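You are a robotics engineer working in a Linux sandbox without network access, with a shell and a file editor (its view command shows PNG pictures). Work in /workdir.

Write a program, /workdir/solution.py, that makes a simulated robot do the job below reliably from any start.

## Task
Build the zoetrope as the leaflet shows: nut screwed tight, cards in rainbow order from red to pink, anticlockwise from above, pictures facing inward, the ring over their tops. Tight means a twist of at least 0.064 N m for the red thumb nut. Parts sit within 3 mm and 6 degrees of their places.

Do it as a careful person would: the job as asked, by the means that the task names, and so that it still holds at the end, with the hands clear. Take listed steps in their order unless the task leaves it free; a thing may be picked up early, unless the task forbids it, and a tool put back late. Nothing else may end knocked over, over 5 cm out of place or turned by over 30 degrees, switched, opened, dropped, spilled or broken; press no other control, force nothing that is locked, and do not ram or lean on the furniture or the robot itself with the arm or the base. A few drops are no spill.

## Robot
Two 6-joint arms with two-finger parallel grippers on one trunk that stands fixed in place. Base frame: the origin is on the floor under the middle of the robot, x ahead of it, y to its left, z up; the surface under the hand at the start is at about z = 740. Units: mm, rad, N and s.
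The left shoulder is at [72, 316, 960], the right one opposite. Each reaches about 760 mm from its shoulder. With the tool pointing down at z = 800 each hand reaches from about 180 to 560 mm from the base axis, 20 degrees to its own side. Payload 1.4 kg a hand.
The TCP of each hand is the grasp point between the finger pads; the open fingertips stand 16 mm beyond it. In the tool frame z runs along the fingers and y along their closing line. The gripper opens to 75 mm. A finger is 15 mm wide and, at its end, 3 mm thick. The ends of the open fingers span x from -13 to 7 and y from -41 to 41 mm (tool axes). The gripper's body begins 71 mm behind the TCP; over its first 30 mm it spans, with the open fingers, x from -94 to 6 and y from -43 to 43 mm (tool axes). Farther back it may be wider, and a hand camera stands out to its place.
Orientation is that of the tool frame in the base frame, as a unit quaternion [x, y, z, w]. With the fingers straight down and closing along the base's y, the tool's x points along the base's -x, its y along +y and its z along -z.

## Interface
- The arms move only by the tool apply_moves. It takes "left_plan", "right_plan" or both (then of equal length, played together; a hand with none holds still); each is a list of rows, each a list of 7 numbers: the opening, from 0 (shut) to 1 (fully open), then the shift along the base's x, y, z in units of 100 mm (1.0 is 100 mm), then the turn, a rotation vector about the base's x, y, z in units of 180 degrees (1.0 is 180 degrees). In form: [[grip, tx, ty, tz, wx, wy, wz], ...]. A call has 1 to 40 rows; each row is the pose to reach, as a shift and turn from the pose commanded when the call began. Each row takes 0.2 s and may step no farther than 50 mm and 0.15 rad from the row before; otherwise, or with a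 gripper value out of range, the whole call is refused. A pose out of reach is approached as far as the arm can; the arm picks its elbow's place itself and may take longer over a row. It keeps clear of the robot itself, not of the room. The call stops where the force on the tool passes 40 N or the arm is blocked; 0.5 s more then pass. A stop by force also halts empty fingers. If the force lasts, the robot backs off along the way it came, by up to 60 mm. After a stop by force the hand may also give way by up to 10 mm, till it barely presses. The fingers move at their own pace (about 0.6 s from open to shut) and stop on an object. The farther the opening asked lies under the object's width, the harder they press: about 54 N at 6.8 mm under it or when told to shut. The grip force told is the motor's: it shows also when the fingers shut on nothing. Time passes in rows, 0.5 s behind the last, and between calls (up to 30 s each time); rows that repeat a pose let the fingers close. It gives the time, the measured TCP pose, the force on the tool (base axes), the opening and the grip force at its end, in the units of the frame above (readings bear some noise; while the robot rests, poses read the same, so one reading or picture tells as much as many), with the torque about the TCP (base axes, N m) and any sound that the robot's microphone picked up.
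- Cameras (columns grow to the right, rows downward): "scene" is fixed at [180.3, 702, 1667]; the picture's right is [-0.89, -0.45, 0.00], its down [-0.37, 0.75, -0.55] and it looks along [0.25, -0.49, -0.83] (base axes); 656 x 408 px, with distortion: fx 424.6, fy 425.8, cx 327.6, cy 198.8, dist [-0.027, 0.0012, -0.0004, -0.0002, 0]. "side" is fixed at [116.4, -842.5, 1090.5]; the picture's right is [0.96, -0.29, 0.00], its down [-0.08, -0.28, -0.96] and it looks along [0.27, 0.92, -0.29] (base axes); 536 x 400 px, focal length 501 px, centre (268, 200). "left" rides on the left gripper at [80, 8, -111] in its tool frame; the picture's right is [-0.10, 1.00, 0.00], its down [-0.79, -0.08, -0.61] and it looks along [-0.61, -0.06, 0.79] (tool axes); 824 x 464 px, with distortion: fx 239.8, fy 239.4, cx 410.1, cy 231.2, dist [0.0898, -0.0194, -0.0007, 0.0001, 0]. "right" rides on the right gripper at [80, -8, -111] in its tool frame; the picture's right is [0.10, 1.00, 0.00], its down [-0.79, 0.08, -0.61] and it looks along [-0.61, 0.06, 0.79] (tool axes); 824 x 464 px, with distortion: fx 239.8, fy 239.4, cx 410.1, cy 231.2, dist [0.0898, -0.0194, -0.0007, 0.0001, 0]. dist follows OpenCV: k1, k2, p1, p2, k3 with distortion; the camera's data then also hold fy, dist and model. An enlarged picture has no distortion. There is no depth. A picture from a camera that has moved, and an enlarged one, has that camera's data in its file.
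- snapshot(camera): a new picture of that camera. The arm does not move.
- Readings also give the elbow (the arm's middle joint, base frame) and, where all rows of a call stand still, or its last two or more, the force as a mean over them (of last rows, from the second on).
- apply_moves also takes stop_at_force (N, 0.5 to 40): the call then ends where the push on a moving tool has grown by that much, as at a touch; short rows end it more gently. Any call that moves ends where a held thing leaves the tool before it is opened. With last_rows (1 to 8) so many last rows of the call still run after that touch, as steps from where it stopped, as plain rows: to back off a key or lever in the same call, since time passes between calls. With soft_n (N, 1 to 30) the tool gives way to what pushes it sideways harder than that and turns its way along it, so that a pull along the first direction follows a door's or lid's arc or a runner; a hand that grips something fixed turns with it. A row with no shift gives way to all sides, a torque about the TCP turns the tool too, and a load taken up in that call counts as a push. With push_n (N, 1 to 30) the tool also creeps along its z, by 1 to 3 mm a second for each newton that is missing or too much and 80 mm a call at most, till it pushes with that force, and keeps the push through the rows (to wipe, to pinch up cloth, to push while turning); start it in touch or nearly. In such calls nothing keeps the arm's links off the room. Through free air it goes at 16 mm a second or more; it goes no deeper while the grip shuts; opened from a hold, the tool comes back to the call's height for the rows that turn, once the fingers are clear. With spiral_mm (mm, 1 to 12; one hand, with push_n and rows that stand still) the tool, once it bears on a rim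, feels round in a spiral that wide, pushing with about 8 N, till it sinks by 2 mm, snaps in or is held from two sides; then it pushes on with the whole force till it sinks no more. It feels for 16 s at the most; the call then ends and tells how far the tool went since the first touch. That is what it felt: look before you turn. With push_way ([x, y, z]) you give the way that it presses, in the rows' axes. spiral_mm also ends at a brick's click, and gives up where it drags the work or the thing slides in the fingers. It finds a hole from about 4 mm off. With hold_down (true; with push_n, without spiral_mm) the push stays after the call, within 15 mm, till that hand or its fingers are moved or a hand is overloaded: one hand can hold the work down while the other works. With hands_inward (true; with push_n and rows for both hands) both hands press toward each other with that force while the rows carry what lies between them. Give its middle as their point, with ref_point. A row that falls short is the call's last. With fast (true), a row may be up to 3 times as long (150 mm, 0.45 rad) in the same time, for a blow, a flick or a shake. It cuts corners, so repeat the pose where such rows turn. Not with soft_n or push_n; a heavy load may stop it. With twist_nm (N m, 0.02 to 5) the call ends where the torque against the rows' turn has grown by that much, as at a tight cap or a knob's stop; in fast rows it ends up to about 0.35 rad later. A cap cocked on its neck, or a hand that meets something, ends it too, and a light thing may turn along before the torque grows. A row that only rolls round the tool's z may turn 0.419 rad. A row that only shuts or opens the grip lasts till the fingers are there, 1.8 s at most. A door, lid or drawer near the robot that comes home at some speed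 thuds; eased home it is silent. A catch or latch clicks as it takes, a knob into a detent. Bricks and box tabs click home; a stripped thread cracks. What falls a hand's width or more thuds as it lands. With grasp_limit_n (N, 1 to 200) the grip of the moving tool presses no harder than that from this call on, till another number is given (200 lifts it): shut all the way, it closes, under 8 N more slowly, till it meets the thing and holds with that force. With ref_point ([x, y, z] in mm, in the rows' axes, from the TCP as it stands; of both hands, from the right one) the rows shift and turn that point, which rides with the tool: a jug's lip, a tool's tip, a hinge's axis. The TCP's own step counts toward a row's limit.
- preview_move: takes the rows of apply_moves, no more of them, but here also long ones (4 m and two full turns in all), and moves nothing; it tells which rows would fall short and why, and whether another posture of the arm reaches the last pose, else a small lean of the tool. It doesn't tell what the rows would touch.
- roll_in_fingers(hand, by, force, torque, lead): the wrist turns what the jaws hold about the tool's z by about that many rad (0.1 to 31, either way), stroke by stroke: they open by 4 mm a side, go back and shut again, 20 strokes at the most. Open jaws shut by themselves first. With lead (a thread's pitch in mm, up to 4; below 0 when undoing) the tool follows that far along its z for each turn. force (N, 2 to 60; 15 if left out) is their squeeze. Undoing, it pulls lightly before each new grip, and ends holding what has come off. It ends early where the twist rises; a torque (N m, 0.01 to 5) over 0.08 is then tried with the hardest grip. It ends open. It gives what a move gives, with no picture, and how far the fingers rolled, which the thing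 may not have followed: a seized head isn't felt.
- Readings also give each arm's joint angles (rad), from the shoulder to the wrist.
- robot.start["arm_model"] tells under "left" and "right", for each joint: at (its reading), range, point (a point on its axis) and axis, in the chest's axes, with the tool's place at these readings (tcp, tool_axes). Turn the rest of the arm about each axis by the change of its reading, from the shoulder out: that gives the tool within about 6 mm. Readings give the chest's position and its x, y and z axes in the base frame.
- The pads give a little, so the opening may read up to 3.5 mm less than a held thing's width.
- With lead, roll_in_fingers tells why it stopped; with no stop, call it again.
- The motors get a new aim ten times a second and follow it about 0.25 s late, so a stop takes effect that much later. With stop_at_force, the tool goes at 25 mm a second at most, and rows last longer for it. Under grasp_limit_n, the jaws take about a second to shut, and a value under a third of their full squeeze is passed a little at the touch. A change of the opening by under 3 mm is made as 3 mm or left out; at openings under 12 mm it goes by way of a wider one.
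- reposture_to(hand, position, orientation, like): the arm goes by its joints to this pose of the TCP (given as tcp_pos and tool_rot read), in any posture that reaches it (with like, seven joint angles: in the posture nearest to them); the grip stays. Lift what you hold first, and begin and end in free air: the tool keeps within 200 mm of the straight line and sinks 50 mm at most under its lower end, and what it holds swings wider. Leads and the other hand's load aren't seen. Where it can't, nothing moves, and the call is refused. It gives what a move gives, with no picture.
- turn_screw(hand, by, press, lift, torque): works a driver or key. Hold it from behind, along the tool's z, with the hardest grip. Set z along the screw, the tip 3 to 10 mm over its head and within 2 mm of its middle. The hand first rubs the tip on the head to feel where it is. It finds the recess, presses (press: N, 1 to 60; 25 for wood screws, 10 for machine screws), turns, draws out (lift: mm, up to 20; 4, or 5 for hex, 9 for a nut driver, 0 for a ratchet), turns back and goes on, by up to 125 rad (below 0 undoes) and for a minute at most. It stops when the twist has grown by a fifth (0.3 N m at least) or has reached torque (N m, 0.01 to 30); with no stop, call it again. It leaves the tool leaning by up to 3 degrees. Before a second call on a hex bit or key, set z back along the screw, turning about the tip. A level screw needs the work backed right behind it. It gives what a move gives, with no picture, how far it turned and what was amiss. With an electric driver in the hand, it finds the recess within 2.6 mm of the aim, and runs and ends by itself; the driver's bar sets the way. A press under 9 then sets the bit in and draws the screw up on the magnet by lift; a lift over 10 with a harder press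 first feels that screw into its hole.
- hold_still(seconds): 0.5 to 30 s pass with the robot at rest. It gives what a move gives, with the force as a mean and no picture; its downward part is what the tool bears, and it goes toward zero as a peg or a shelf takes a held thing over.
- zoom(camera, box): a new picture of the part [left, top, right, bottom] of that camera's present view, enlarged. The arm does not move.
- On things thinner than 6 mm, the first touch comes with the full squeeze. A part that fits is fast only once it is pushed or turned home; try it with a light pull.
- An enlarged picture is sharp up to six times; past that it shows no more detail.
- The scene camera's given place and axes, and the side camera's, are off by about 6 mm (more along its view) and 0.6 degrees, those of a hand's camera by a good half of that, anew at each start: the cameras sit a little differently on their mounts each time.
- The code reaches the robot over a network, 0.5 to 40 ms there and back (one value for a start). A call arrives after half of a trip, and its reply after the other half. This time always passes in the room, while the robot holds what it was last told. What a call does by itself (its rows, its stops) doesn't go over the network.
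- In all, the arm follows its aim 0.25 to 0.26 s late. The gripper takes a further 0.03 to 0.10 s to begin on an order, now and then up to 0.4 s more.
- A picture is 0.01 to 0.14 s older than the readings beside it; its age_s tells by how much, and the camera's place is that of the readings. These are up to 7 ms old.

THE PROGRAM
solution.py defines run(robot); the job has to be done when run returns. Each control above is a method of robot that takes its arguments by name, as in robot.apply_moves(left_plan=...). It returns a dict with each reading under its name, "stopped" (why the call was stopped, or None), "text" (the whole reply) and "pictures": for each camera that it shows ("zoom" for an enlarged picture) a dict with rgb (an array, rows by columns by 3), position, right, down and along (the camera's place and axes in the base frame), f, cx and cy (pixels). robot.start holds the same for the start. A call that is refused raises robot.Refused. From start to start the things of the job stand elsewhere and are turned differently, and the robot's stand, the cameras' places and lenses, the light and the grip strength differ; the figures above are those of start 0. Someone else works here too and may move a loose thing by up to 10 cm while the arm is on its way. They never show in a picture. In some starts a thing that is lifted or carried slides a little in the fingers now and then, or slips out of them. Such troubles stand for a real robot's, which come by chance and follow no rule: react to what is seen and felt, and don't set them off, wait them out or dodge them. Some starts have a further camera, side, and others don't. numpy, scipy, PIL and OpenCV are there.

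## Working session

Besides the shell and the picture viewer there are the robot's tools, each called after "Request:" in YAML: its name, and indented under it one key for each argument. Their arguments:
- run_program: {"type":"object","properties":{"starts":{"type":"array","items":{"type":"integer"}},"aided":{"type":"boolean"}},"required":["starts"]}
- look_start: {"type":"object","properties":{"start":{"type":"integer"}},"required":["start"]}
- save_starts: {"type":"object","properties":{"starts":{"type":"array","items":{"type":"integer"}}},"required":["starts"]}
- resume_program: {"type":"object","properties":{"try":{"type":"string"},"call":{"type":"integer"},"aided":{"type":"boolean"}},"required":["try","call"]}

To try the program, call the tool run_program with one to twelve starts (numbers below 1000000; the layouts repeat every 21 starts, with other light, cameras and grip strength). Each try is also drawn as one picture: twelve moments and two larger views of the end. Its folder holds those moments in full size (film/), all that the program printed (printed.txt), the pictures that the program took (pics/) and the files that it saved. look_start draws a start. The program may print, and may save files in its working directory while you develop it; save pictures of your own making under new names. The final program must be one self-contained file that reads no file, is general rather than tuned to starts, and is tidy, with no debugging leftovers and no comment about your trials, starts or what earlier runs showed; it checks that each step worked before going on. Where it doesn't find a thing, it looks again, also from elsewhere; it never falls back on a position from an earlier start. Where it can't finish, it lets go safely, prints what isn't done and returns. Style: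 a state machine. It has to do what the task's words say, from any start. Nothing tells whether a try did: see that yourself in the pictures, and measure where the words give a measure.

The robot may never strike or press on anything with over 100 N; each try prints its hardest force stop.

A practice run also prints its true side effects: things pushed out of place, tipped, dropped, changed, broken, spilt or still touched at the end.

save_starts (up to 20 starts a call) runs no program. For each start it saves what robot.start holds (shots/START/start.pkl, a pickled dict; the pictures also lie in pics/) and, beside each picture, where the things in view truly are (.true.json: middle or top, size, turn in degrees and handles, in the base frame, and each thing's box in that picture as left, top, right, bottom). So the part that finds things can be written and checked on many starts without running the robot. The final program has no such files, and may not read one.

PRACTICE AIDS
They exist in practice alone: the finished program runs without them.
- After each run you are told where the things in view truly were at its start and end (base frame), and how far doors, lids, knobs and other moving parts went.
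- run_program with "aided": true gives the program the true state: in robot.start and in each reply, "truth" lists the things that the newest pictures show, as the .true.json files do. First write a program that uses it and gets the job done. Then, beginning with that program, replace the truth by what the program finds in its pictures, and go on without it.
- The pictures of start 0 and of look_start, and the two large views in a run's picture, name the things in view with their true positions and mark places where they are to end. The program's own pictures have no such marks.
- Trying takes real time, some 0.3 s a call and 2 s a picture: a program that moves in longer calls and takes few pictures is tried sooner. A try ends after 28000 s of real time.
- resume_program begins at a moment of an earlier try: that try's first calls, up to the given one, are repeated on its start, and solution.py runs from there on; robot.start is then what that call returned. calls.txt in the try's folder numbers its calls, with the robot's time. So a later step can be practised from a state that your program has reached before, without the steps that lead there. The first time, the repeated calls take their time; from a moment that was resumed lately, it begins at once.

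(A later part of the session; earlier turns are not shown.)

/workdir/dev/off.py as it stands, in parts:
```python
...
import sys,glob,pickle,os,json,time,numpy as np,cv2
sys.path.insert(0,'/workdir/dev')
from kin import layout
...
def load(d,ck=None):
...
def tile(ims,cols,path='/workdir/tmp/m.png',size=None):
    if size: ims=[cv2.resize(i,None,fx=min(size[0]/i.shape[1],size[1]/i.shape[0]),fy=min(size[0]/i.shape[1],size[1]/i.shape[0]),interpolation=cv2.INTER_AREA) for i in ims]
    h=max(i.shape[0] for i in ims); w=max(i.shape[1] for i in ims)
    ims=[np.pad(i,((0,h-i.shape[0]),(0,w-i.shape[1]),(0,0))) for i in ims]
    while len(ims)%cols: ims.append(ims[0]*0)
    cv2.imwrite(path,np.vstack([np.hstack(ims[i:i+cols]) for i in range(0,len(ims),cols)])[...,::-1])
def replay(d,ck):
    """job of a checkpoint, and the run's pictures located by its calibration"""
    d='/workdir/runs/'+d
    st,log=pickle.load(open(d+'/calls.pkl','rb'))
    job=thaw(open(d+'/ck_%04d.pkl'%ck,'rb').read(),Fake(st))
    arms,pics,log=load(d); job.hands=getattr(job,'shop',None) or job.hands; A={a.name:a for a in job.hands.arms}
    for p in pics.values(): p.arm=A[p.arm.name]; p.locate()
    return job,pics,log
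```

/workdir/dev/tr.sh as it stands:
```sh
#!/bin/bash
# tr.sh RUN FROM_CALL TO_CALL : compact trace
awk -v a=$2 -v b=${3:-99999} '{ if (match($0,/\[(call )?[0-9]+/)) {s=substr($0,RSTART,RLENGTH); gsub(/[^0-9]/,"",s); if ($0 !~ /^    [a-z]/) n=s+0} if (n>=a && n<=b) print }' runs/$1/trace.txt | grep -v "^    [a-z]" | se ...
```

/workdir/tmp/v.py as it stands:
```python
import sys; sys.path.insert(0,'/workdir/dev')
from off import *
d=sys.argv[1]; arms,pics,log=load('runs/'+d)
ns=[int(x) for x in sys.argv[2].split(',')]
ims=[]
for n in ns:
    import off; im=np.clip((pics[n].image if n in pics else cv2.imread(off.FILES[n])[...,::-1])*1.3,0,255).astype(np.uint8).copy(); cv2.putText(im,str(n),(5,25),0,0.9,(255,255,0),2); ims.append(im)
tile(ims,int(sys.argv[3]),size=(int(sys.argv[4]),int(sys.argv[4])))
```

View /workdir/tmp/m.png

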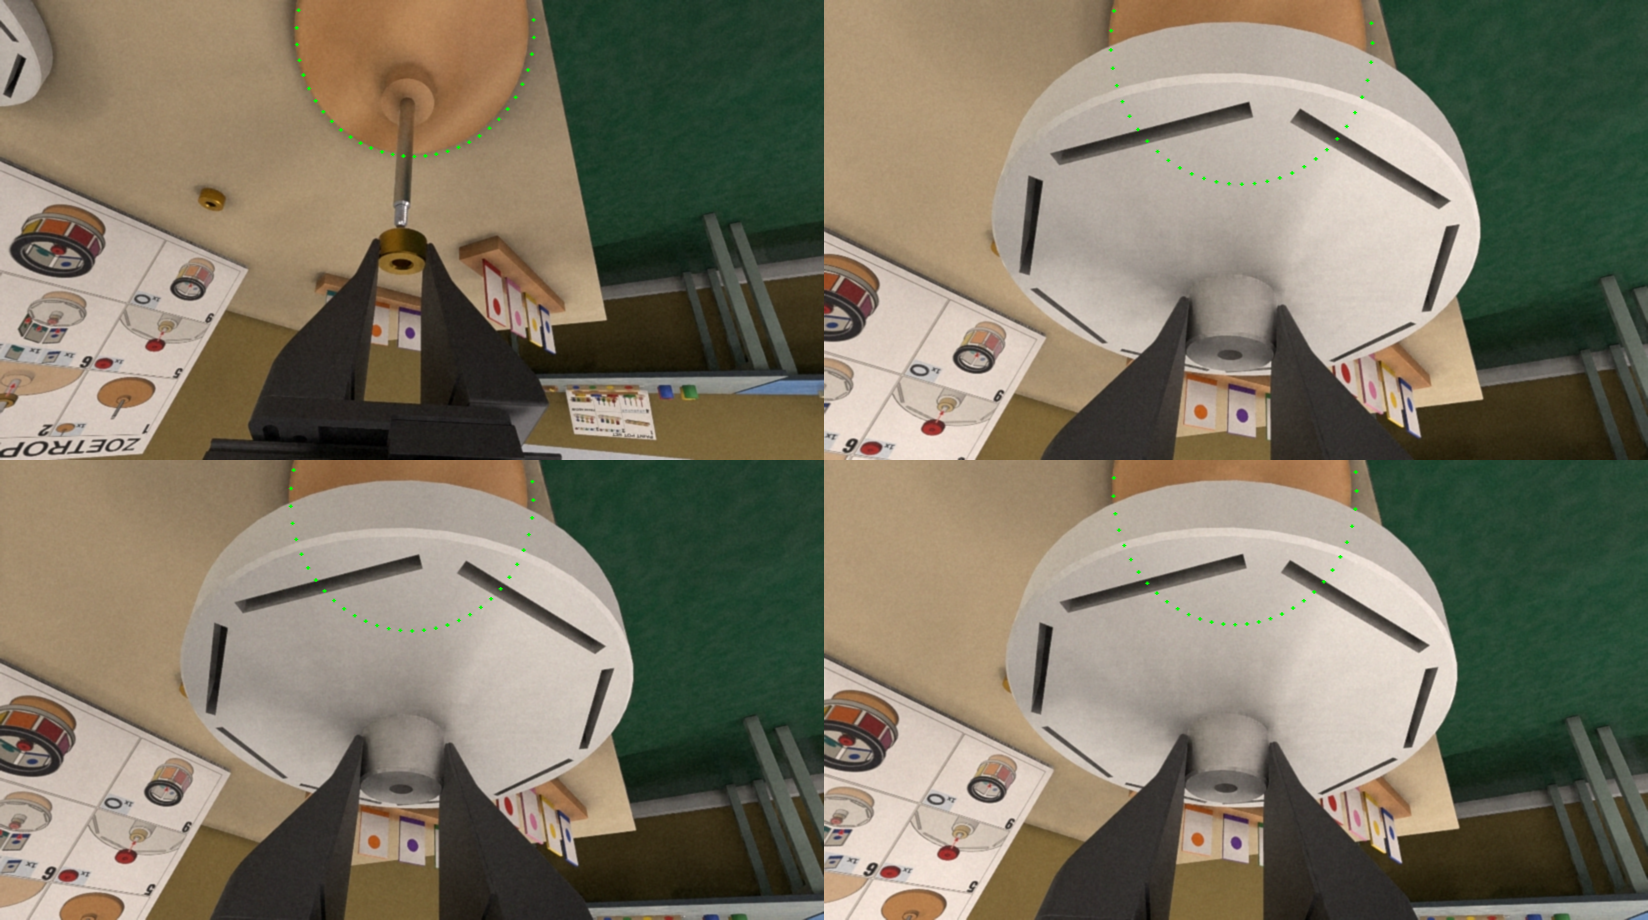

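```bash
cd /workdir; grep -n "orange" runs/040_start0/trace.txt | head -30 | cut -c1-170; grep -n "^ *\[.*put(" runs/040_start0/trace.txt | tail -1;  echo; dev/tr.sh 040_start4 590 | cut -c1-150 | head -70
```

```text
17:    orange card [529.95 412.37 745.  ]
426: [573 t=752] pick(left orange card tilt0 lean0)
428:   [576] fit standing_card orange step [-0.75 -0.23  0.18] [-1.83 -0.01 -1.16] share 0.76
429:   [586] fit look_at_load orange step [-2.51 -0.53  0.98] [-0.31  0.88  0.  ] share 1.00
431:   [588] fit look_at_load orange step [-0.13  0.06 -0.02] [ 0.32  0.4  -0.16] share 1.00
434: [590 t=777] aim_card(orange card, 0)
435:   [592] fit look_at_load orange step [ 0.12 -0.02 -0.03] [-0.19 -0.32  0.12] share 1.00
440:   [595] fit look_at_load orange step [-0.02 -0.03 -0.  ] [-0.15 -0.04  0.01] share 0.95
445:   [598] fit look_at_load orange step [ 0.04 -0.07 -0.05] [0.08 0.04 0.24] share 0.92
450:   [601] fit look_at_load orange step [-0.02 -0.09 -0.01] [ 0.06 -0.05  0.23] share 0.92
455:   [604] fit look_at_load orange step [-0.05  0.01 -0.01] [-0.16  0.1  -0.07] share 0.88
466:   [610] fit look_at_load orange step [ 1.36 -0.19  0.5 ] [ 0.74  1.93 -0.27] share 0.37
468:insert_card: the orange card does not sit well in the fingers
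471:   [614] fit look_at_load orange step [ 1.32 -0.2   0.44] [ 0.73  1.83 -0.2 ] share 0.33
473:insert_card: the orange card does not sit well in the fingers
481:   [625] fit look_at_load orange step [ 2.3  -0.27 -1.18] [ 0.72  0.84 -0.23] share 0.42
483:insert_card: the orange card does not sit well in the fingers
486:   [628] fit look_at_load orange step [ 2.31 -0.27 -1.18] [ 0.72  0.84 -0.21] share 0.42
488:insert_card: the orange card does not sit well in the fingers
491:   [631] fit look_at_load orange step [ 2.3  -0.27 -1.18] [ 0.71  0.84 -0.22] share 0.42
493:insert_card: the orange card does not sit well in the fingers
496:   [634] fit look_at_load orange step [ 2.3  -0.27 -1.18] [ 0.72  0.84 -0.21] share 0.42
498:insert_card: the orange card does not sit well in the fingers
501:   [637] fit look_at_load orange step [ 2.3  -0.27 -1.18] [ 0.71  0.84 -0.23] share 0.42
503:insert_card: the orange card does not sit well in the fingers
506:   [640] fit look_at_load orange step [ 2.3  -0.26 -1.18] [ 0.7   0.84 -0.24] share 0.42
508:insert_card: the orange card does not sit well in the fingers
511:   [643] fit look_at_load orange step [ 2.37 -0.16 -1.23] [ 0.64  0.85 -0.22] share 0.42
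510: [641 t=831] put(left, [480. 145. 740.])

 [594] look nut [0.38 1.21 3.01] [-0.09 -0.07 -0.] 0.84 at [408.39 79.68 847.51]
 [595] ring_miss ring [-2.62 1.77 0.06] [1.6 -4.09 -0.] 0.95 at [406.71 80.62 871.7]
 [595] ring_miss nut [0.48 -0.32 0.] [-0. -0. 0.] 0.84 at [408.85 80.02 847.5]
 [595] ring_miss -> [-2.14 0.6 -0.01] lag [-0.43 0.99 0.9]
 [595] take_in -> True lag [-0.43 0.99 0.9]
== checkpoint 595 t=851 next: lift_ring (cpu 0)
 [595 t=851] pick(left ring tilt0 lean0)
 [598] look ring [1.67 -0.19 3.16] [0.05 -0.09 0.] 0.41 at [408.38 80.43 871.85]
!! TROUBLE at call 598
lift_ring: the ring is not where it was
 [598 t=862] find_again(ring)
 [601] look ring [13.01 -1.68 2.82] [0.09 -0.18 0.] 0.48 at [419.72 78.93 871.24]
 [602] look ring [-0.52 0.8 1.43] [0.08 -0.36 -0.] 0.30 at [409.98 77.3 869.85]
 [603] look ring [12.15 0.62 -0.48] [0.07 -0.28 0.] 0.44 at [424.95 76. 867.95]
 [606] look ring [3.29 -5.16 -1.23] [0.25 -0.32 0.] 0.22 at [410. 75.46 867.19]
 [607] look ring [0.6 -0.72 -1.82] [0.24 -0.17 0.] 0.27 at [410.1 74.91 866.61]
 [608] look ring [1.11 -1.56 -2.72] [0.08 -0.1 0.] 0.27 at [410.6 74.07 865.71]
 [611] look ring [10.37 -4.34 1.22] [0.2 0.03 0.] 0.32 at [417.08 76.27 869.65]
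 [612] look ring [-0.08 -1.22 -0.89] [0.23 -0.23 -0.] 0.31 at [410.42 75.28 867.53]
 [613] look ring [0.17 -1.46 -1.37] [0.19 -0.17 -0.] 0.31 at [410.67 75.04 867.06]
 [616] look ring [5.1 -1.54 3.47] [0.05 -0.31 -0.] 0.53 at [411.81 79.08 871.9]
 [616 t=874] find_again(nut)
 [619] look nut [3.56 2.22 3.3] [0.1 -0.07 0.] 0.75 at [411.02 81.58 847.8]
== checkpoint 619 t=877 next: lift_ring (cpu 3)
 [619 t=877] pick(left ring tilt0 lean0)
 [621] look ring [-2.09 -3.3 3.76] [0.12 -0.17 0.] 0.44 at [407.33 79.2 872.46]
!! TROUBLE at call 621
lift_ring: the ring is not where it was
 [621 t=880] find_again(ring)
 [624] look ring [8.98 -5.29 1.08] [0.03 -0.23 -0.] 0.34 at [418.4 77.2 869.5]
 [625] look ring [12.3 0.68 0.23] [0.07 -0.29 0.] 0.43 at [422.8 77.17 868.66]
 [626] look ring [-1.95 0.79 0.07] [-0. -0.15 -0.] 0.25 at [409.8 76.79 868.5]
 [629] look ring [5.99 -9.33 -0.64] [0.1 0.05 -0.] 0.31 at [415.41 73.16 867.78]
 [630] look ring [0.36 -1.05 -1.79] [0.14 -0.15 0.] 0.28 at [409.65 74.09 866.64]
 [631] look ring [8.09 -2.51 -0.49] [0.19 -0.11 0.] 0.30 at [417.38 72.62 867.94]
 [634] look ring [1.52 -6.04 -1.12] [0.27 -0.08 0.] 0.27 at [410.94 76.46 867.31]
 [635] look ring [0.36 -1.7 -1.02] [0.22 -0.18 0.] 0.26 at [410.93 76.45 867.4]
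 [636] look ring [0.66 -1.99 -1.45] [0.23 -0.17 0.] 0.25 at [411.23 76.15 866.97]
 [639] look ring [3.02 -3.6 3.] [0.05 -0.3 -0.] 0.53 at [412.45 78.9 871.42]
== checkpoint 639 t=893 next: lift_ring (cpu 2)
 [639 t=893] pick(left ring tilt0 lean0)
 [641] look ring [-4.34 1.24 3.19] [-0.15 -0.1 -0.] 0.47 at [408.11 80.14 871.66]
!! TROUBLE at call 641
lift_ring: the ring is not where it was
 [641 t=895] find_again(ring)
 [644] look ring [11.99 -2.19 -0.2] [0.03 0.08 0.] 0.40 at [424.43 76.69 868.23]
 [645] look ring [13.41 -0.05 -0.77] [0.1 0.05 -0.] 0.40 at [425.16 75.93 867.65]
 [646] look ring [13.78 0.24 -0.17] [0.04 0.01 0.] 0.40 at [424.28 76.73 868.26]
 [649] look ring [6. -5.72 0.18] [0.01 -0.37 -0.] 0.30 at [418.44 73.17 868.6]
 [650] look ring [0.29 -1.37 -1.71] [0.24 -0.26 0.] 0.23 at [410.43 74.2 866.72]
 [651] look ring [0.56 -1.88 -2.17] [0.27 -0.25 0.] 0.28 at [410.7 73.69 866.25]
 [654] look ring [-1.11 -2.66 -1.54] [0.2 -0.07 0.] 0.33 at [411.33 76.24 866.89]
 [655] look ring [-0.02 -0.98 -0.86] [0.28 -0.24 -0.] 0.32 at [410.98 76.52 867.57]
 [656] look ring [-0.11 -1.03 -0.98] [0.28 -0.24 0.] 0.24 at [410.89 76.47 867.44]
 [659] look ring [-1.73 0.5 3.93] [0.08 -0.41 -0.] 0.48 at [410.71 79.4 872.35]
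 [660] look ring [-2.44 2.14 3.9] [0.09 -0.37 0.] 0.52 at [410.97 79.34 872.32]
== checkpoint 660 t=908 next: lift_ring (cpu 2)
 [660 t=908] pick(left ring tilt0 lean0)
 [662] look ring [-2.82 0.91 3.44] [-0.11 -0.21 -0.] 0.42 at [408.15 80.25 871.91]
!! TROUBLE at call 662
lift_ring: the ring is not where it was
Not done: the 'lift_ring' and those after it.
```

```bash
cd /workdir; dev/tr.sh 040_start4 560 595 | cut -c1-150; for s in 7 3; do echo == $s;  dev/tr.sh 040_start$s 42 | sed -n '/next: fit_ring/,$p' | cut -c1-150; done; python3 tmp/v.py 040_start4 585,589,591,595 2 800
```

```text
 [563] look ring [1.28 0.09 -0.63] [-0.16 0.09 -0.] 1.00 at [436.4 -356.01 739.37]
 [569] look_at_load ring [0.58 -0.21 0.71] [-0.03 -0.02 0.] 0.97 at [436.99 -356.7 764.3]
 [570 t=837] hover(-0.22, 144.9, [0 0])
 [571] look_at_load ring [-0.03 -0.03 0.1] [0.04 0.01 0.] 0.96 at [412.84 82.01 901.44]
 [572] look nut [-3.02 0.17 2.03] [-0.11 0.11 0.] 0.83 at [411.79 79.83 846.53]
 [576] look_at_load ring [-0.02 0.01 0.03] [-0. 0.01 0.] 0.96 at [411.5 79.43 887.41]
 [577] look nut [-0.12 -0.28 2.45] [-0.1 0.1 0.] 0.73 at [412.01 79.63 846.95]
 [577] hover -> None lag [-0.75 -0.65 -1.17]
 [579] look nut [-0.62 0.84 1.12] [-0.09 0.05 -0.] 0.78 at [411.01 79.33 845.62]
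 [580] ring_miss ring [0.07 -0.13 0.45] [0.25 -0.01 0.] 0.96 at [413.7 81.77 874.86]
 [580] ring_miss nut [-2.33 2.01 -0.] [-0. 0. 0.] 0.78 at [408.33 77.83 849.62]
 [580] ring_miss -> [5.37 3.93 5.04] lag [1.17 1.7 -0.55]
 [582] look nut [-0.27 0.3 2.48] [-0.14 -0.07 -0.] 0.81 at [410.64 79.18 846.98]
 [583] ring_miss ring [0.42 -0.35 0.22] [0.16 -0. 0.] 0.93 at [409.16 78.17 875.34]
 [583] ring_miss nut [-2.65 1.95 -0.] [0. 0. -0.] 0.73 at [407.9 77.36 850.97]
 [583] ring_miss -> [1.26 0.81 4.16] lag [1.79 2.23 -0.14]
 [585] look nut [-0.36 0.91 3.18] [-0.15 -0.15 -0.] 0.81 at [409.66 79.16 847.68]
 [586] ring_miss ring [-0.02 -0.36 -0.1] [0.06 0.01 0.] 0.94 at [407.97 77.95 875.08]
 [586] ring_miss nut [-2.21 1.66 -0.] [0. 0. 0.] 0.72 at [407.34 77.65 850.87]
 [586] ring_miss -> [0.63 0.3 3.2] lag [2.25 2.67 -0.38]
 [588] look nut [-0.33 0.16 2.94] [-0.09 -0.18 -0.] 0.73 at [409.39 78.91 847.44]
 [589] ring_miss ring [0.13 -0.18 0.29] [0.18 0.01 0.] 0.93 at [407.94 77.86 875.07]
 [589] ring_miss nut [-1.96 1.55 -0.] [0. 0. -0.] 0.80 at [407.26 77.6 850.86]
 [589] ring_miss -> [0.68 0.26 3.43] lag [2.68 2.76 -0.65]
== checkpoint 593 t=851 next: check_part (cpu 3)
 [594] look nut [0.38 1.21 3.01] [-0.09 -0.07 -0.] 0.84 at [408.39 79.68 847.51]
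 [595] ring_miss ring [-2.62 1.77 0.06] [1.6 -4.09 -0.] 0.95 at [406.71 80.62 871.7]
 [595] ring_miss nut [0.48 -0.32 0.] [-0. -0. 0.] 0.84 at [408.85 80.02 847.5]
 [595] ring_miss -> [-2.14 0.6 -0.01] lag [-0.43 0.99 0.9]
 [595] take_in -> True lag [-0.43 0.99 0.9]
== checkpoint 595 t=851 next: lift_ring (cpu 0)
 [595 t=851] pick(left ring tilt0 lean0)
== 7
== checkpoint 634 t=867 next: fit_ring (cpu 1)
 [634 t=867] pick(right ring tilt0 lean0)
 [639] look ring [0.36 -0.4 1.2] [-0.23 0.17 -0.] 1.00 at [466.91 -280.22 741.2]
 [645] look_at_load ring [0.31 0.1 0.38] [-0.19 0.28 0.] 0.99 at [466.99 -280.81 763.03]
 [646 t=890] hover(-0.23, 144.9, [0 0])
 [647] look_at_load ring [-0.06 0.05 0.04] [0.06 0.01 0.] 0.99 at [405.01 68.52 900.12]
 [648] look nut [0.07 0.6 3.81] [0.08 0.04 -0.] 0.73 at [407.74 68.06 848.31]
 [652] look_at_load ring [-0.04 0.01 0.04] [-0.01 -0. 0.] 0.97 at [408.54 69.07 890.31]
 [653] look nut [-2.78 0.13 0.41] [0.01 -0.06 -0.] 0.80 at [410.51 68.35 844.91]
 [657] look_at_load ring [-0.03 -0.02 -0.01] [0.02 0.07 0.] 0.96 at [411.57 67.05 885.36]
 [658] look nut [-1.22 0.34 -1.14] [0.02 -0.17 0.] 0.78 at [411.76 68.19 843.36]
 [662] look_at_load ring [-0.04 0.01 -0.] [0.01 0.01 0.] 0.87 at [412.53 69.17 885.19]
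 [663] look nut [2.76 -0.42 1.88] [0.04 0.02 -0.] 0.61 at [408.98 68.2 846.38]
 [667] look_at_load ring [-0.02 0.01 0.07] [-0.01 -0.06 0.] 0.96 at [408.43 67.35 885.9]
 [668] look nut [-1.89 -0.77 0.2] [-0.01 -0.1 -0.] 0.83 at [410.73 69.25 844.7]
 [669] hover -> None lag [-1.43 -0.02 0.53]
 [671] look nut [-0.61 0.34 -0.14] [0.07 -0.19 0.] 0.75 at [411.39 69. 844.36]
 [672] ring_miss ring [0.13 0.02 -0.09] [-0.03 -0.06 0.] 0.94 at [409.95 68.54 870.52]
 [672] ring_miss nut [1.51 0.3 0.] [0. 0. 0.] 0.84 at [409.94 68.47 846.32]
 [672] ring_miss -> [0.01 0.07 1.96] lag [-1.97 -0.64 0.28]
== checkpoint 675 t=908 next: check_part (cpu 2)
 [676] look nut [3. 0.06 1.32] [-0. 0. 0.] 0.72 at [408.43 68.49 845.82]
 [677] ring_miss ring [-1.33 0.96 -0.34] [-0.05 0.29 -0.] 0.98 at [410.13 70. 868.22]
 [677] ring_miss nut [-1.66 -0.82 0.] [0. 0. 0.] 0.83 at [409.94 69.55 844.02]
 [677] ring_miss -> [0.18 0.45 -1.8] lag [-0.46 0.45 1.11]
 [677] take_in -> True lag [-0.46 0.45 1.11]
== checkpoint 677 t=908 next: finish (cpu 0)
The zoetrope is built.
== 3
== checkpoint 618 t=834 next: fit_ring (cpu 0)
 [618 t=834] pick(right ring tilt0 lean0)
 [623] look ring [3.1 -0.88 -1.68] [-0.13 -0.76 -0.] 1.00 at [525.28 -407.36 738.32]
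 [629] look_at_load ring [-0.03 -0.03 0.48] [0.31 -0.86 0.] 0.97 at [525.93 -407.47 762.57]
 [630 t=859] hover(0.12, 144.9, [0 0])
 [631] look_at_load ring [-0.06 -0.02 0.12] [-0.03 -0.02 0.] 0.86 at [370.21 32.06 898.76]
 [632] look nut [-0.44 -1.34 2.13] [0.04 -0.05 0.] 0.73 at [369.3 31.5 846.63]
 [635] look_at_load ring [-0.01 0.01 -0.01] [0.02 0.04 0.] 0.81 at [369.21 31.58 886.78]
 [636] look nut [-0.59 -0.34 2.74] [0.02 0.03 0.] 0.78 at [368.62 31.49 847.24]
 [640] look_at_load ring [0.01 -0.03 0.02] [0.03 0.01 0.] 0.74 at [368.34 31.54 888.25]
 [641] look nut [-0.06 0.26 2.13] [0.02 0.02 0.] 0.77 at [368.7 31.74 846.63]
 [641] hover -> None lag [0.93 -0.19 -0.3]
 [643] look nut [0.09 -0.23 2.01] [0.04 0.01 0.] 0.80 at [368.67 31.5 846.51]
 [644] ring_miss ring [0.01 -0.05 0.06] [0.04 -0.04 0.] 0.87 at [368.73 31.57 874.65]
 [644] ring_miss nut [-0.51 -3.21 -0.] [-0. -0. 0.] 0.67 at [366.66 28.94 850.45]
 [644] ring_miss -> [2.07 2.63 3.94] lag [1.38 -0.2 0.41]
 [646] look nut [0.38 -1.17 3.19] [0.09 0.04 0.] 0.83 at [368.43 30.29 847.69]
 [647] ring_miss ring [0.25 -0.02 0.15] [0.01 -0.03 0.] 0.88 at [368.08 30.28 872.89]
 [647] ring_miss nut [-0.09 -0.55 -0.] [0. -0. -0.] 0.81 at [368.08 29.85 848.69]
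 [647] ring_miss -> [-0. 0.43 1.] lag [2.39 1.04 -1.59]
== checkpoint 650 t=871 next: check_part (cpu 2)
 [651] look nut [-0.15 0.29 2.4] [0.08 -0.03 0.] 0.84 at [368.44 30.61 846.9]
 [652] ring_miss ring [1.1 1.69 -7.49] [0.15 -0.66 -0.] 0.91 at [369.52 31.93 864.4]
 [652] ring_miss nut [0.94 3.78 0.] [0. -0. 0.] 0.88 at [371.11 33.46 842.91]
 [652] ring_miss -> [-1.59 -1.53 -6.7] lag [0.92 0.77 -0.58]
 [652] take_in -> True lag [0.92 0.77 -0.58]
== checkpoint 652 t=871 next: lift_ring (cpu 0)
 [652 t=871] pick(left ring tilt0 lean0)
 [655] look ring [1.21 -1.74 3.68] [0.23 -0.26 0.] 0.96 at [370.73 30.2 865.69]
 [663] look_at_load ring [0.05 0.01 0.49] [0.52 -0.1 0.] 0.99 at [372.06 28.73 890.58]
== checkpoint 663 t=891 next: fit_ring (cpu 0)
 [664 t=892] hover(-0.72, 144.9, [0 0])
 [665] look_at_load ring [-0.04 0.01 0.04] [-0. 0.02 0.] 0.96 at [370.8 27.77 901.5]
 [666] look nut [-1.43 4.92 1.22] [-0.12 -0.06 -0.] 0.73 at [370.69 33.89 845.72]
 [669] look_at_load ring [-0.03 0.02 -0.02] [0.02 0.01 0.] 1.00 at [370.53 34.14 885.88]
 [670] look nut [1.89 0.71 -0.3] [0.05 0.03 -0.] 0.70 at [372.69 33.59 844.2]
 [674] look_at_load ring [-0.03 -0. 0.] [0.02 0.03 0.] 0.97 at [372.45 33.93 884.38]
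 [675] look nut [0.14 0.18 -1.38] [0.04 0.05 -0.] 0.70 at [372.9 33.68 843.12]
 [675] hover -> None lag [0.82 -0.75 0.58]
 [677] look nut [-1.23 -1.07 0.67] [-0.06 -0. -0.] 0.73 at [371.3 33.35 845.17]
 [678] ring_miss ring [-0.01 0.02 -0.09] [-0.04 0.02 0.] 0.96 at [372.74 34.12 870.8]
 [678] ring_miss nut [-1.07 -0.3 -0.] [0. 0. 0.] 0.75 at [370.22 33.62 846.6]
 [678] ring_miss -> [2.53 0.5 1.43] lag [0.93 -0.52 1.39]
 [680] look nut [-1.19 -1.94 2.22] [-0. -0.09 0.] 0.81 at [369.32 32.24 846.72]
 [681] ring_miss ring [-0.06 -0.18 0.18] [0.01 0. 0.] 0.99 at [370.6 34.42 868.89]
 [681] ring_miss nut [1.76 1.11 -0.] [-0. 0. -0.] 0.80 at [371.4 32.35 844.69]
 [681] ring_miss -> [-0.8 2.07 -2.04] lag [1.46 0.44 -0.78]
 [683] look nut [0.81 0.21 0.] [-0.02 0. -0.] 0.75 at [370.13 32.03 844.5]
 [684] ring_miss ring [-0.21 -0.36 0.18] [0.04 0.1 -0.] 0.96 at [371.62 31.58 869.81]
 [684] ring_miss nut [-0.68 -0.11 -0.] [-0. 0. -0.] 0.75 at [369.48 32.26 845.61]
 [684] ring_miss -> [2.15 -0.69 1.11] lag [1.82 -0.19 0.18]
 [686] look nut [-0.75 -0.39 1.94] [-0.06 -0.04 -0.] 0.73 at [369.29 32.05 846.44]
 [687] ring_miss ring [-0.55 -0.87 -0.09] [-0.02 0.06 0.] 1.00 at [369.02 33. 868.5]
 [687] ring_miss nut [1.42 0.82 -0.] [-0. 0. -0.] 0.84 at [370.93 32.07 844.3]
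 [687] ring_miss -> [-1.91 0.93 -2.14] lag [1.97 0.69 -0.9]
== checkpoint 691 t=908 next: check_part (cpu 2)
 [692] look nut [1.02 2.58 -0.03] [0.01 -0.06 -0.] 0.83 at [371.44 33.8 844.47]
 [693] ring_miss ring [1.68 1.17 -4.56] [0.34 -0.33 0.] 0.98 at [370.96 33.25 866.08]
 [693] ring_miss nut [1.71 1.01 0.] [-0. 0. -0.] 0.86 at [373.43 33.85 841.88]
 [693] ring_miss -> [-2.47 -0.6 -2.59] lag [0.52 0.53 -1.06]
 [693] take_in -> True lag [0.52 0.53 -1.06]
== checkpoint 693 t=908 next: lift_ring (cpu 0)
 [693 t=908] pick(left ring tilt0 lean0)
 [695] look ring [-0.25 -0.77 0.06] [0.22 -0.29 0.] 0.98 at [370.71 32.48 866.17]
 [701] look_at_load ring [0.9 -0.05 -0.18] [0.34 0.06 0.] 0.94 at [371.49 30.69 889.8]
== checkpoint 701 t=915 next: fit_ring (cpu 0)
 [702 t=917] hover(-0.71, 144.9, [0 0])
 [703] look_at_load ring [-0.02 0.05 -0.02] [0.01 0.01 0.] 0.93 at [372.41 32.23 896.98]
 [704] look nut [-0.47 0.8 0.94] [-0.03 -0.1 -0.] 0.78 at [371.15 33.92 845.44]
 [708] look_at_load ring [-0.06 0. -0.05] [0.02 0.09 0.] 0.99 at [371.7 33.11 885.21]
 [709] look nut [1.58 0.38 -1.42] [0.02 0.02 -0.] 0.80 at [372.71 33.49 843.08]
 [713] look_at_load ring [-0.04 0. -0.01] [0.01 0.04 0.] 0.96 at [373.33 33.09 884.06]
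 [714] look nut [0.16 0.47 -1.39] [0.04 0.05 -0.] 0.78 at [373.08 33.82 843.11]
 [718] look_at_load ring [-0.04 0.01 0.04] [-0.03 -0.02 0.] 1.00 at [373.24 34.62 883.13]
 [719] look nut [-0.51 -0.32 -0.27] [-0.02 0.04 -0.] 0.73 at [372.48 33.79 844.23]
 [722] look_at_load ring [-0.03 0.01 -0.05] [0.03 0.07 0.] 0.94 at [372.47 33.22 884.56]
 [723] look nut [0.49 -0.86 -2.06] [0.04 0.1 -0.] 0.80 at [372.48 32.8 842.44]
 [726] hover -> None lag [1.61 -0.85 0.29]
 [728] look nut [-1.02 -0.94 -0.15] [-0.03 -0.04 0.] 0.80 at [371.14 32.48 844.35]
 [729] ring_miss ring [-0.43 -0.2 -0.02] [-0.03 0.03 0.] 0.99 at [372.48 32.46 870.54]
 [729] ring_miss nut [-1.29 -0.22 -0.] [0. 0. 0.] 0.75 at [369.91 32.91 846.34]
 [729] ring_miss -> [2.58 -0.45 2.] lag [1.8 -0.62 1.29]
 [731] look nut [-0.56 -0.87 0.96] [0.02 -0.03 0.] 0.75 at [370.23 31.99 845.46]
 [732] ring_miss ring [-0.34 -0.18 0.09] [0.02 -0.01 0.] 0.99 at [369.7 33.53 868.58]
 [732] ring_miss nut [0.93 0.69 -0.] [-0. 0. -0.] 0.83 at [371.38 32.14 844.38]
 [732] ring_miss -> [-1.68 1.39 -1.07] lag [1.58 -0.02 -0.76]
 [734] look nut [-0.37 0.24 1.05] [-0.13 -0.03 -0.] 0.73 at [370.03 32.38 845.55]
 [735] ring_miss ring [-0.51 0.1 -0.16] [-0.05 0.02 0.] 0.99 at [371.62 31.79 869.57]
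 [735] ring_miss nut [0.19 0.33 -0.] [-0. 0. -0.] 0.80 at [370.35 32.58 845.37]
 [735] ring_miss -> [1.27 -0.79 -0.18] lag [1.68 -0.62 0.4]
 [737] look nut [0.14 -0.3 1.25] [-0.07 -0.08 -0.] 0.77 at [370. 32.05 845.75]
 [738] ring_miss ring [-0.41 -0.31 -0.01] [-0.02 0.03 0.] 1.00 at [369.88 32.86 868.96]
 [738] ring_miss nut [0.99 0.68 -0.] [-0. 0. -0.] 0.92 at [371.2 32.16 844.77]
 [738] ring_miss -> [-1.31 0.7 -0.99] lag [1.55 -0.12 -0.34]
== checkpoint 742 t=938 next: check_part (cpu 2)
 [743] look nut [1.13 2.72 -0.65] [-0.02 0.03 0.] 0.78 at [372.32 33.87 843.85]
 [744] ring_miss ring [2.1 2.41 -3.82] [0.34 -0.3 0.] 0.99 at [372.09 34.51 866.13]
 [744] ring_miss nut [1.26 0.43 -0.] [-0. 0. -0.] 0.88 at [373.63 33.63 841.93]
 [744] ring_miss -> [-1.54 0.88 -1.92] lag [1.27 0.04 -0.87]
 [744] take_in -> True lag [1.27 0.04 -0.87]
== checkpoint 744 t=938 next: finish (cpu 0)
The zoetrope is built.Traceback (most recent call last):
  File "/workdir/tmp/v.py", line 7, in <module>
    import off; im=np.clip((pics[n].image if n in pics else cv2.imread(off.FILES[n])[...,::-1])*1.3,0,255).astype(np.uint8).copy(); cv2.putText(im,str(n),(5,25),0,0.9,(255,255,0),2); ims.append(im)
                                                                       ~~~~~~~~~^^^
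KeyError: 591
```

View /workdir/tmp/m.png

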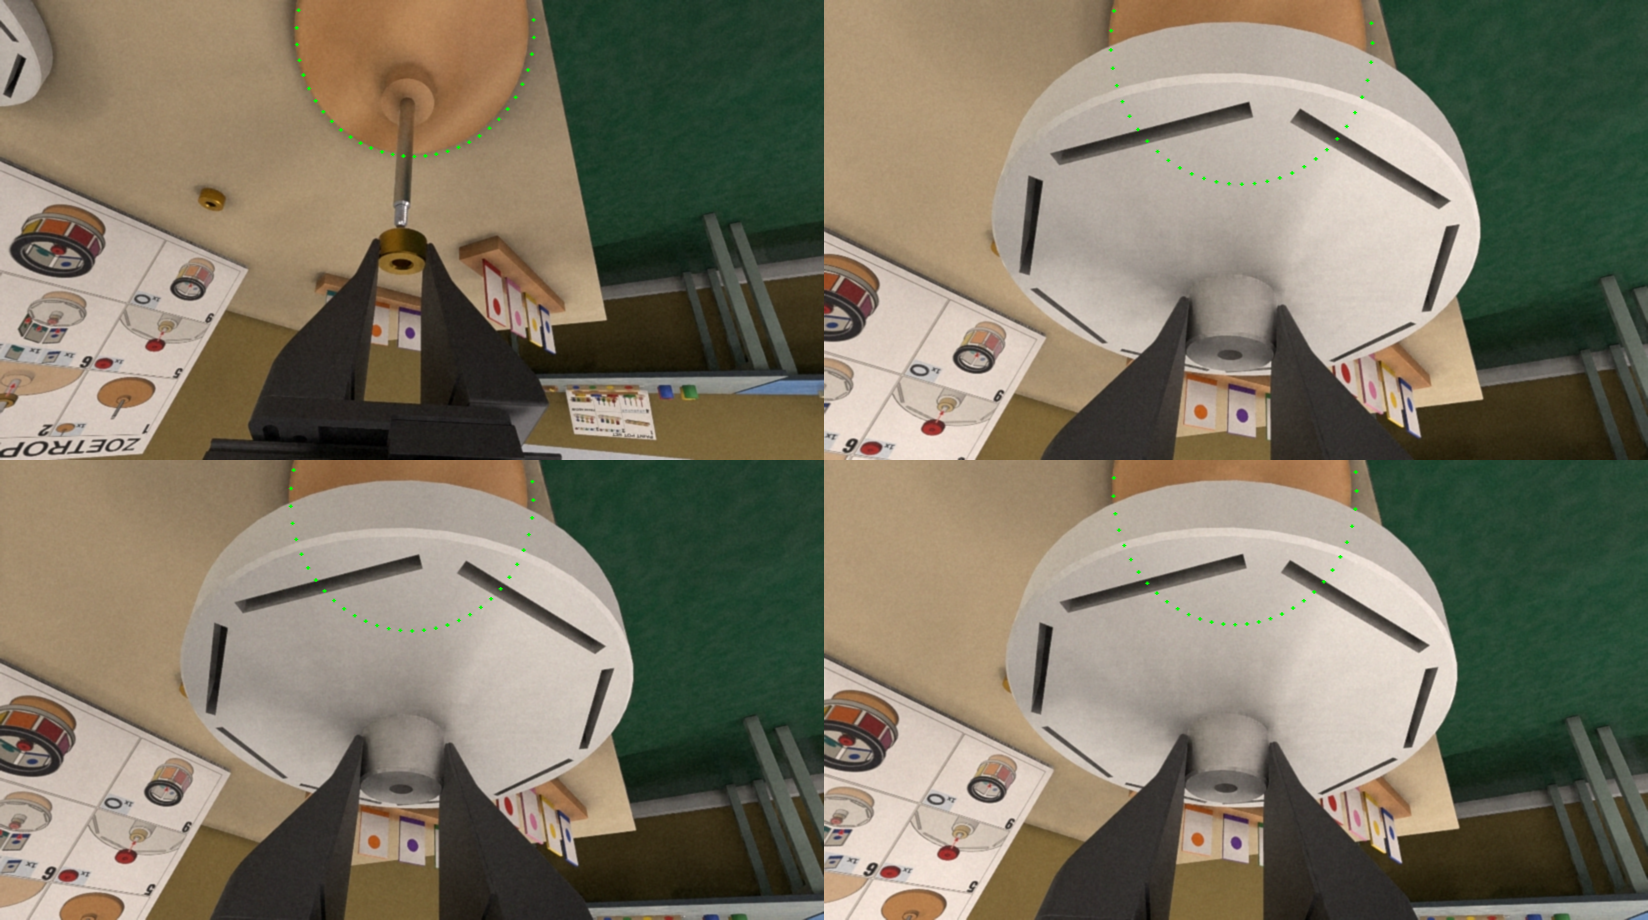

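```bash
cd /workdir; cat > tmp/s9.py <<'E'
import sys; sys.path.insert(0,'/workdir/dev')
from off import *
ims=[]
for run,ns in (('040_start4',(577,580,595)),('040_start3',(641,644,652))):
    arms,pics,log=load('/workdir/runs/'+run)
    for n in ns:
        im=np.clip(pics[n].image*1.4,0,255).astype(np.uint8).copy(); cv2.putText(im,str(n),(5,25),0,0.9,(255,255,0),2); ims.append(im)
tile([ims[i] for i in (0,3,1,4,2,5)],2)
E
python3 tmp/s9.py
```

```text
(no output)
```

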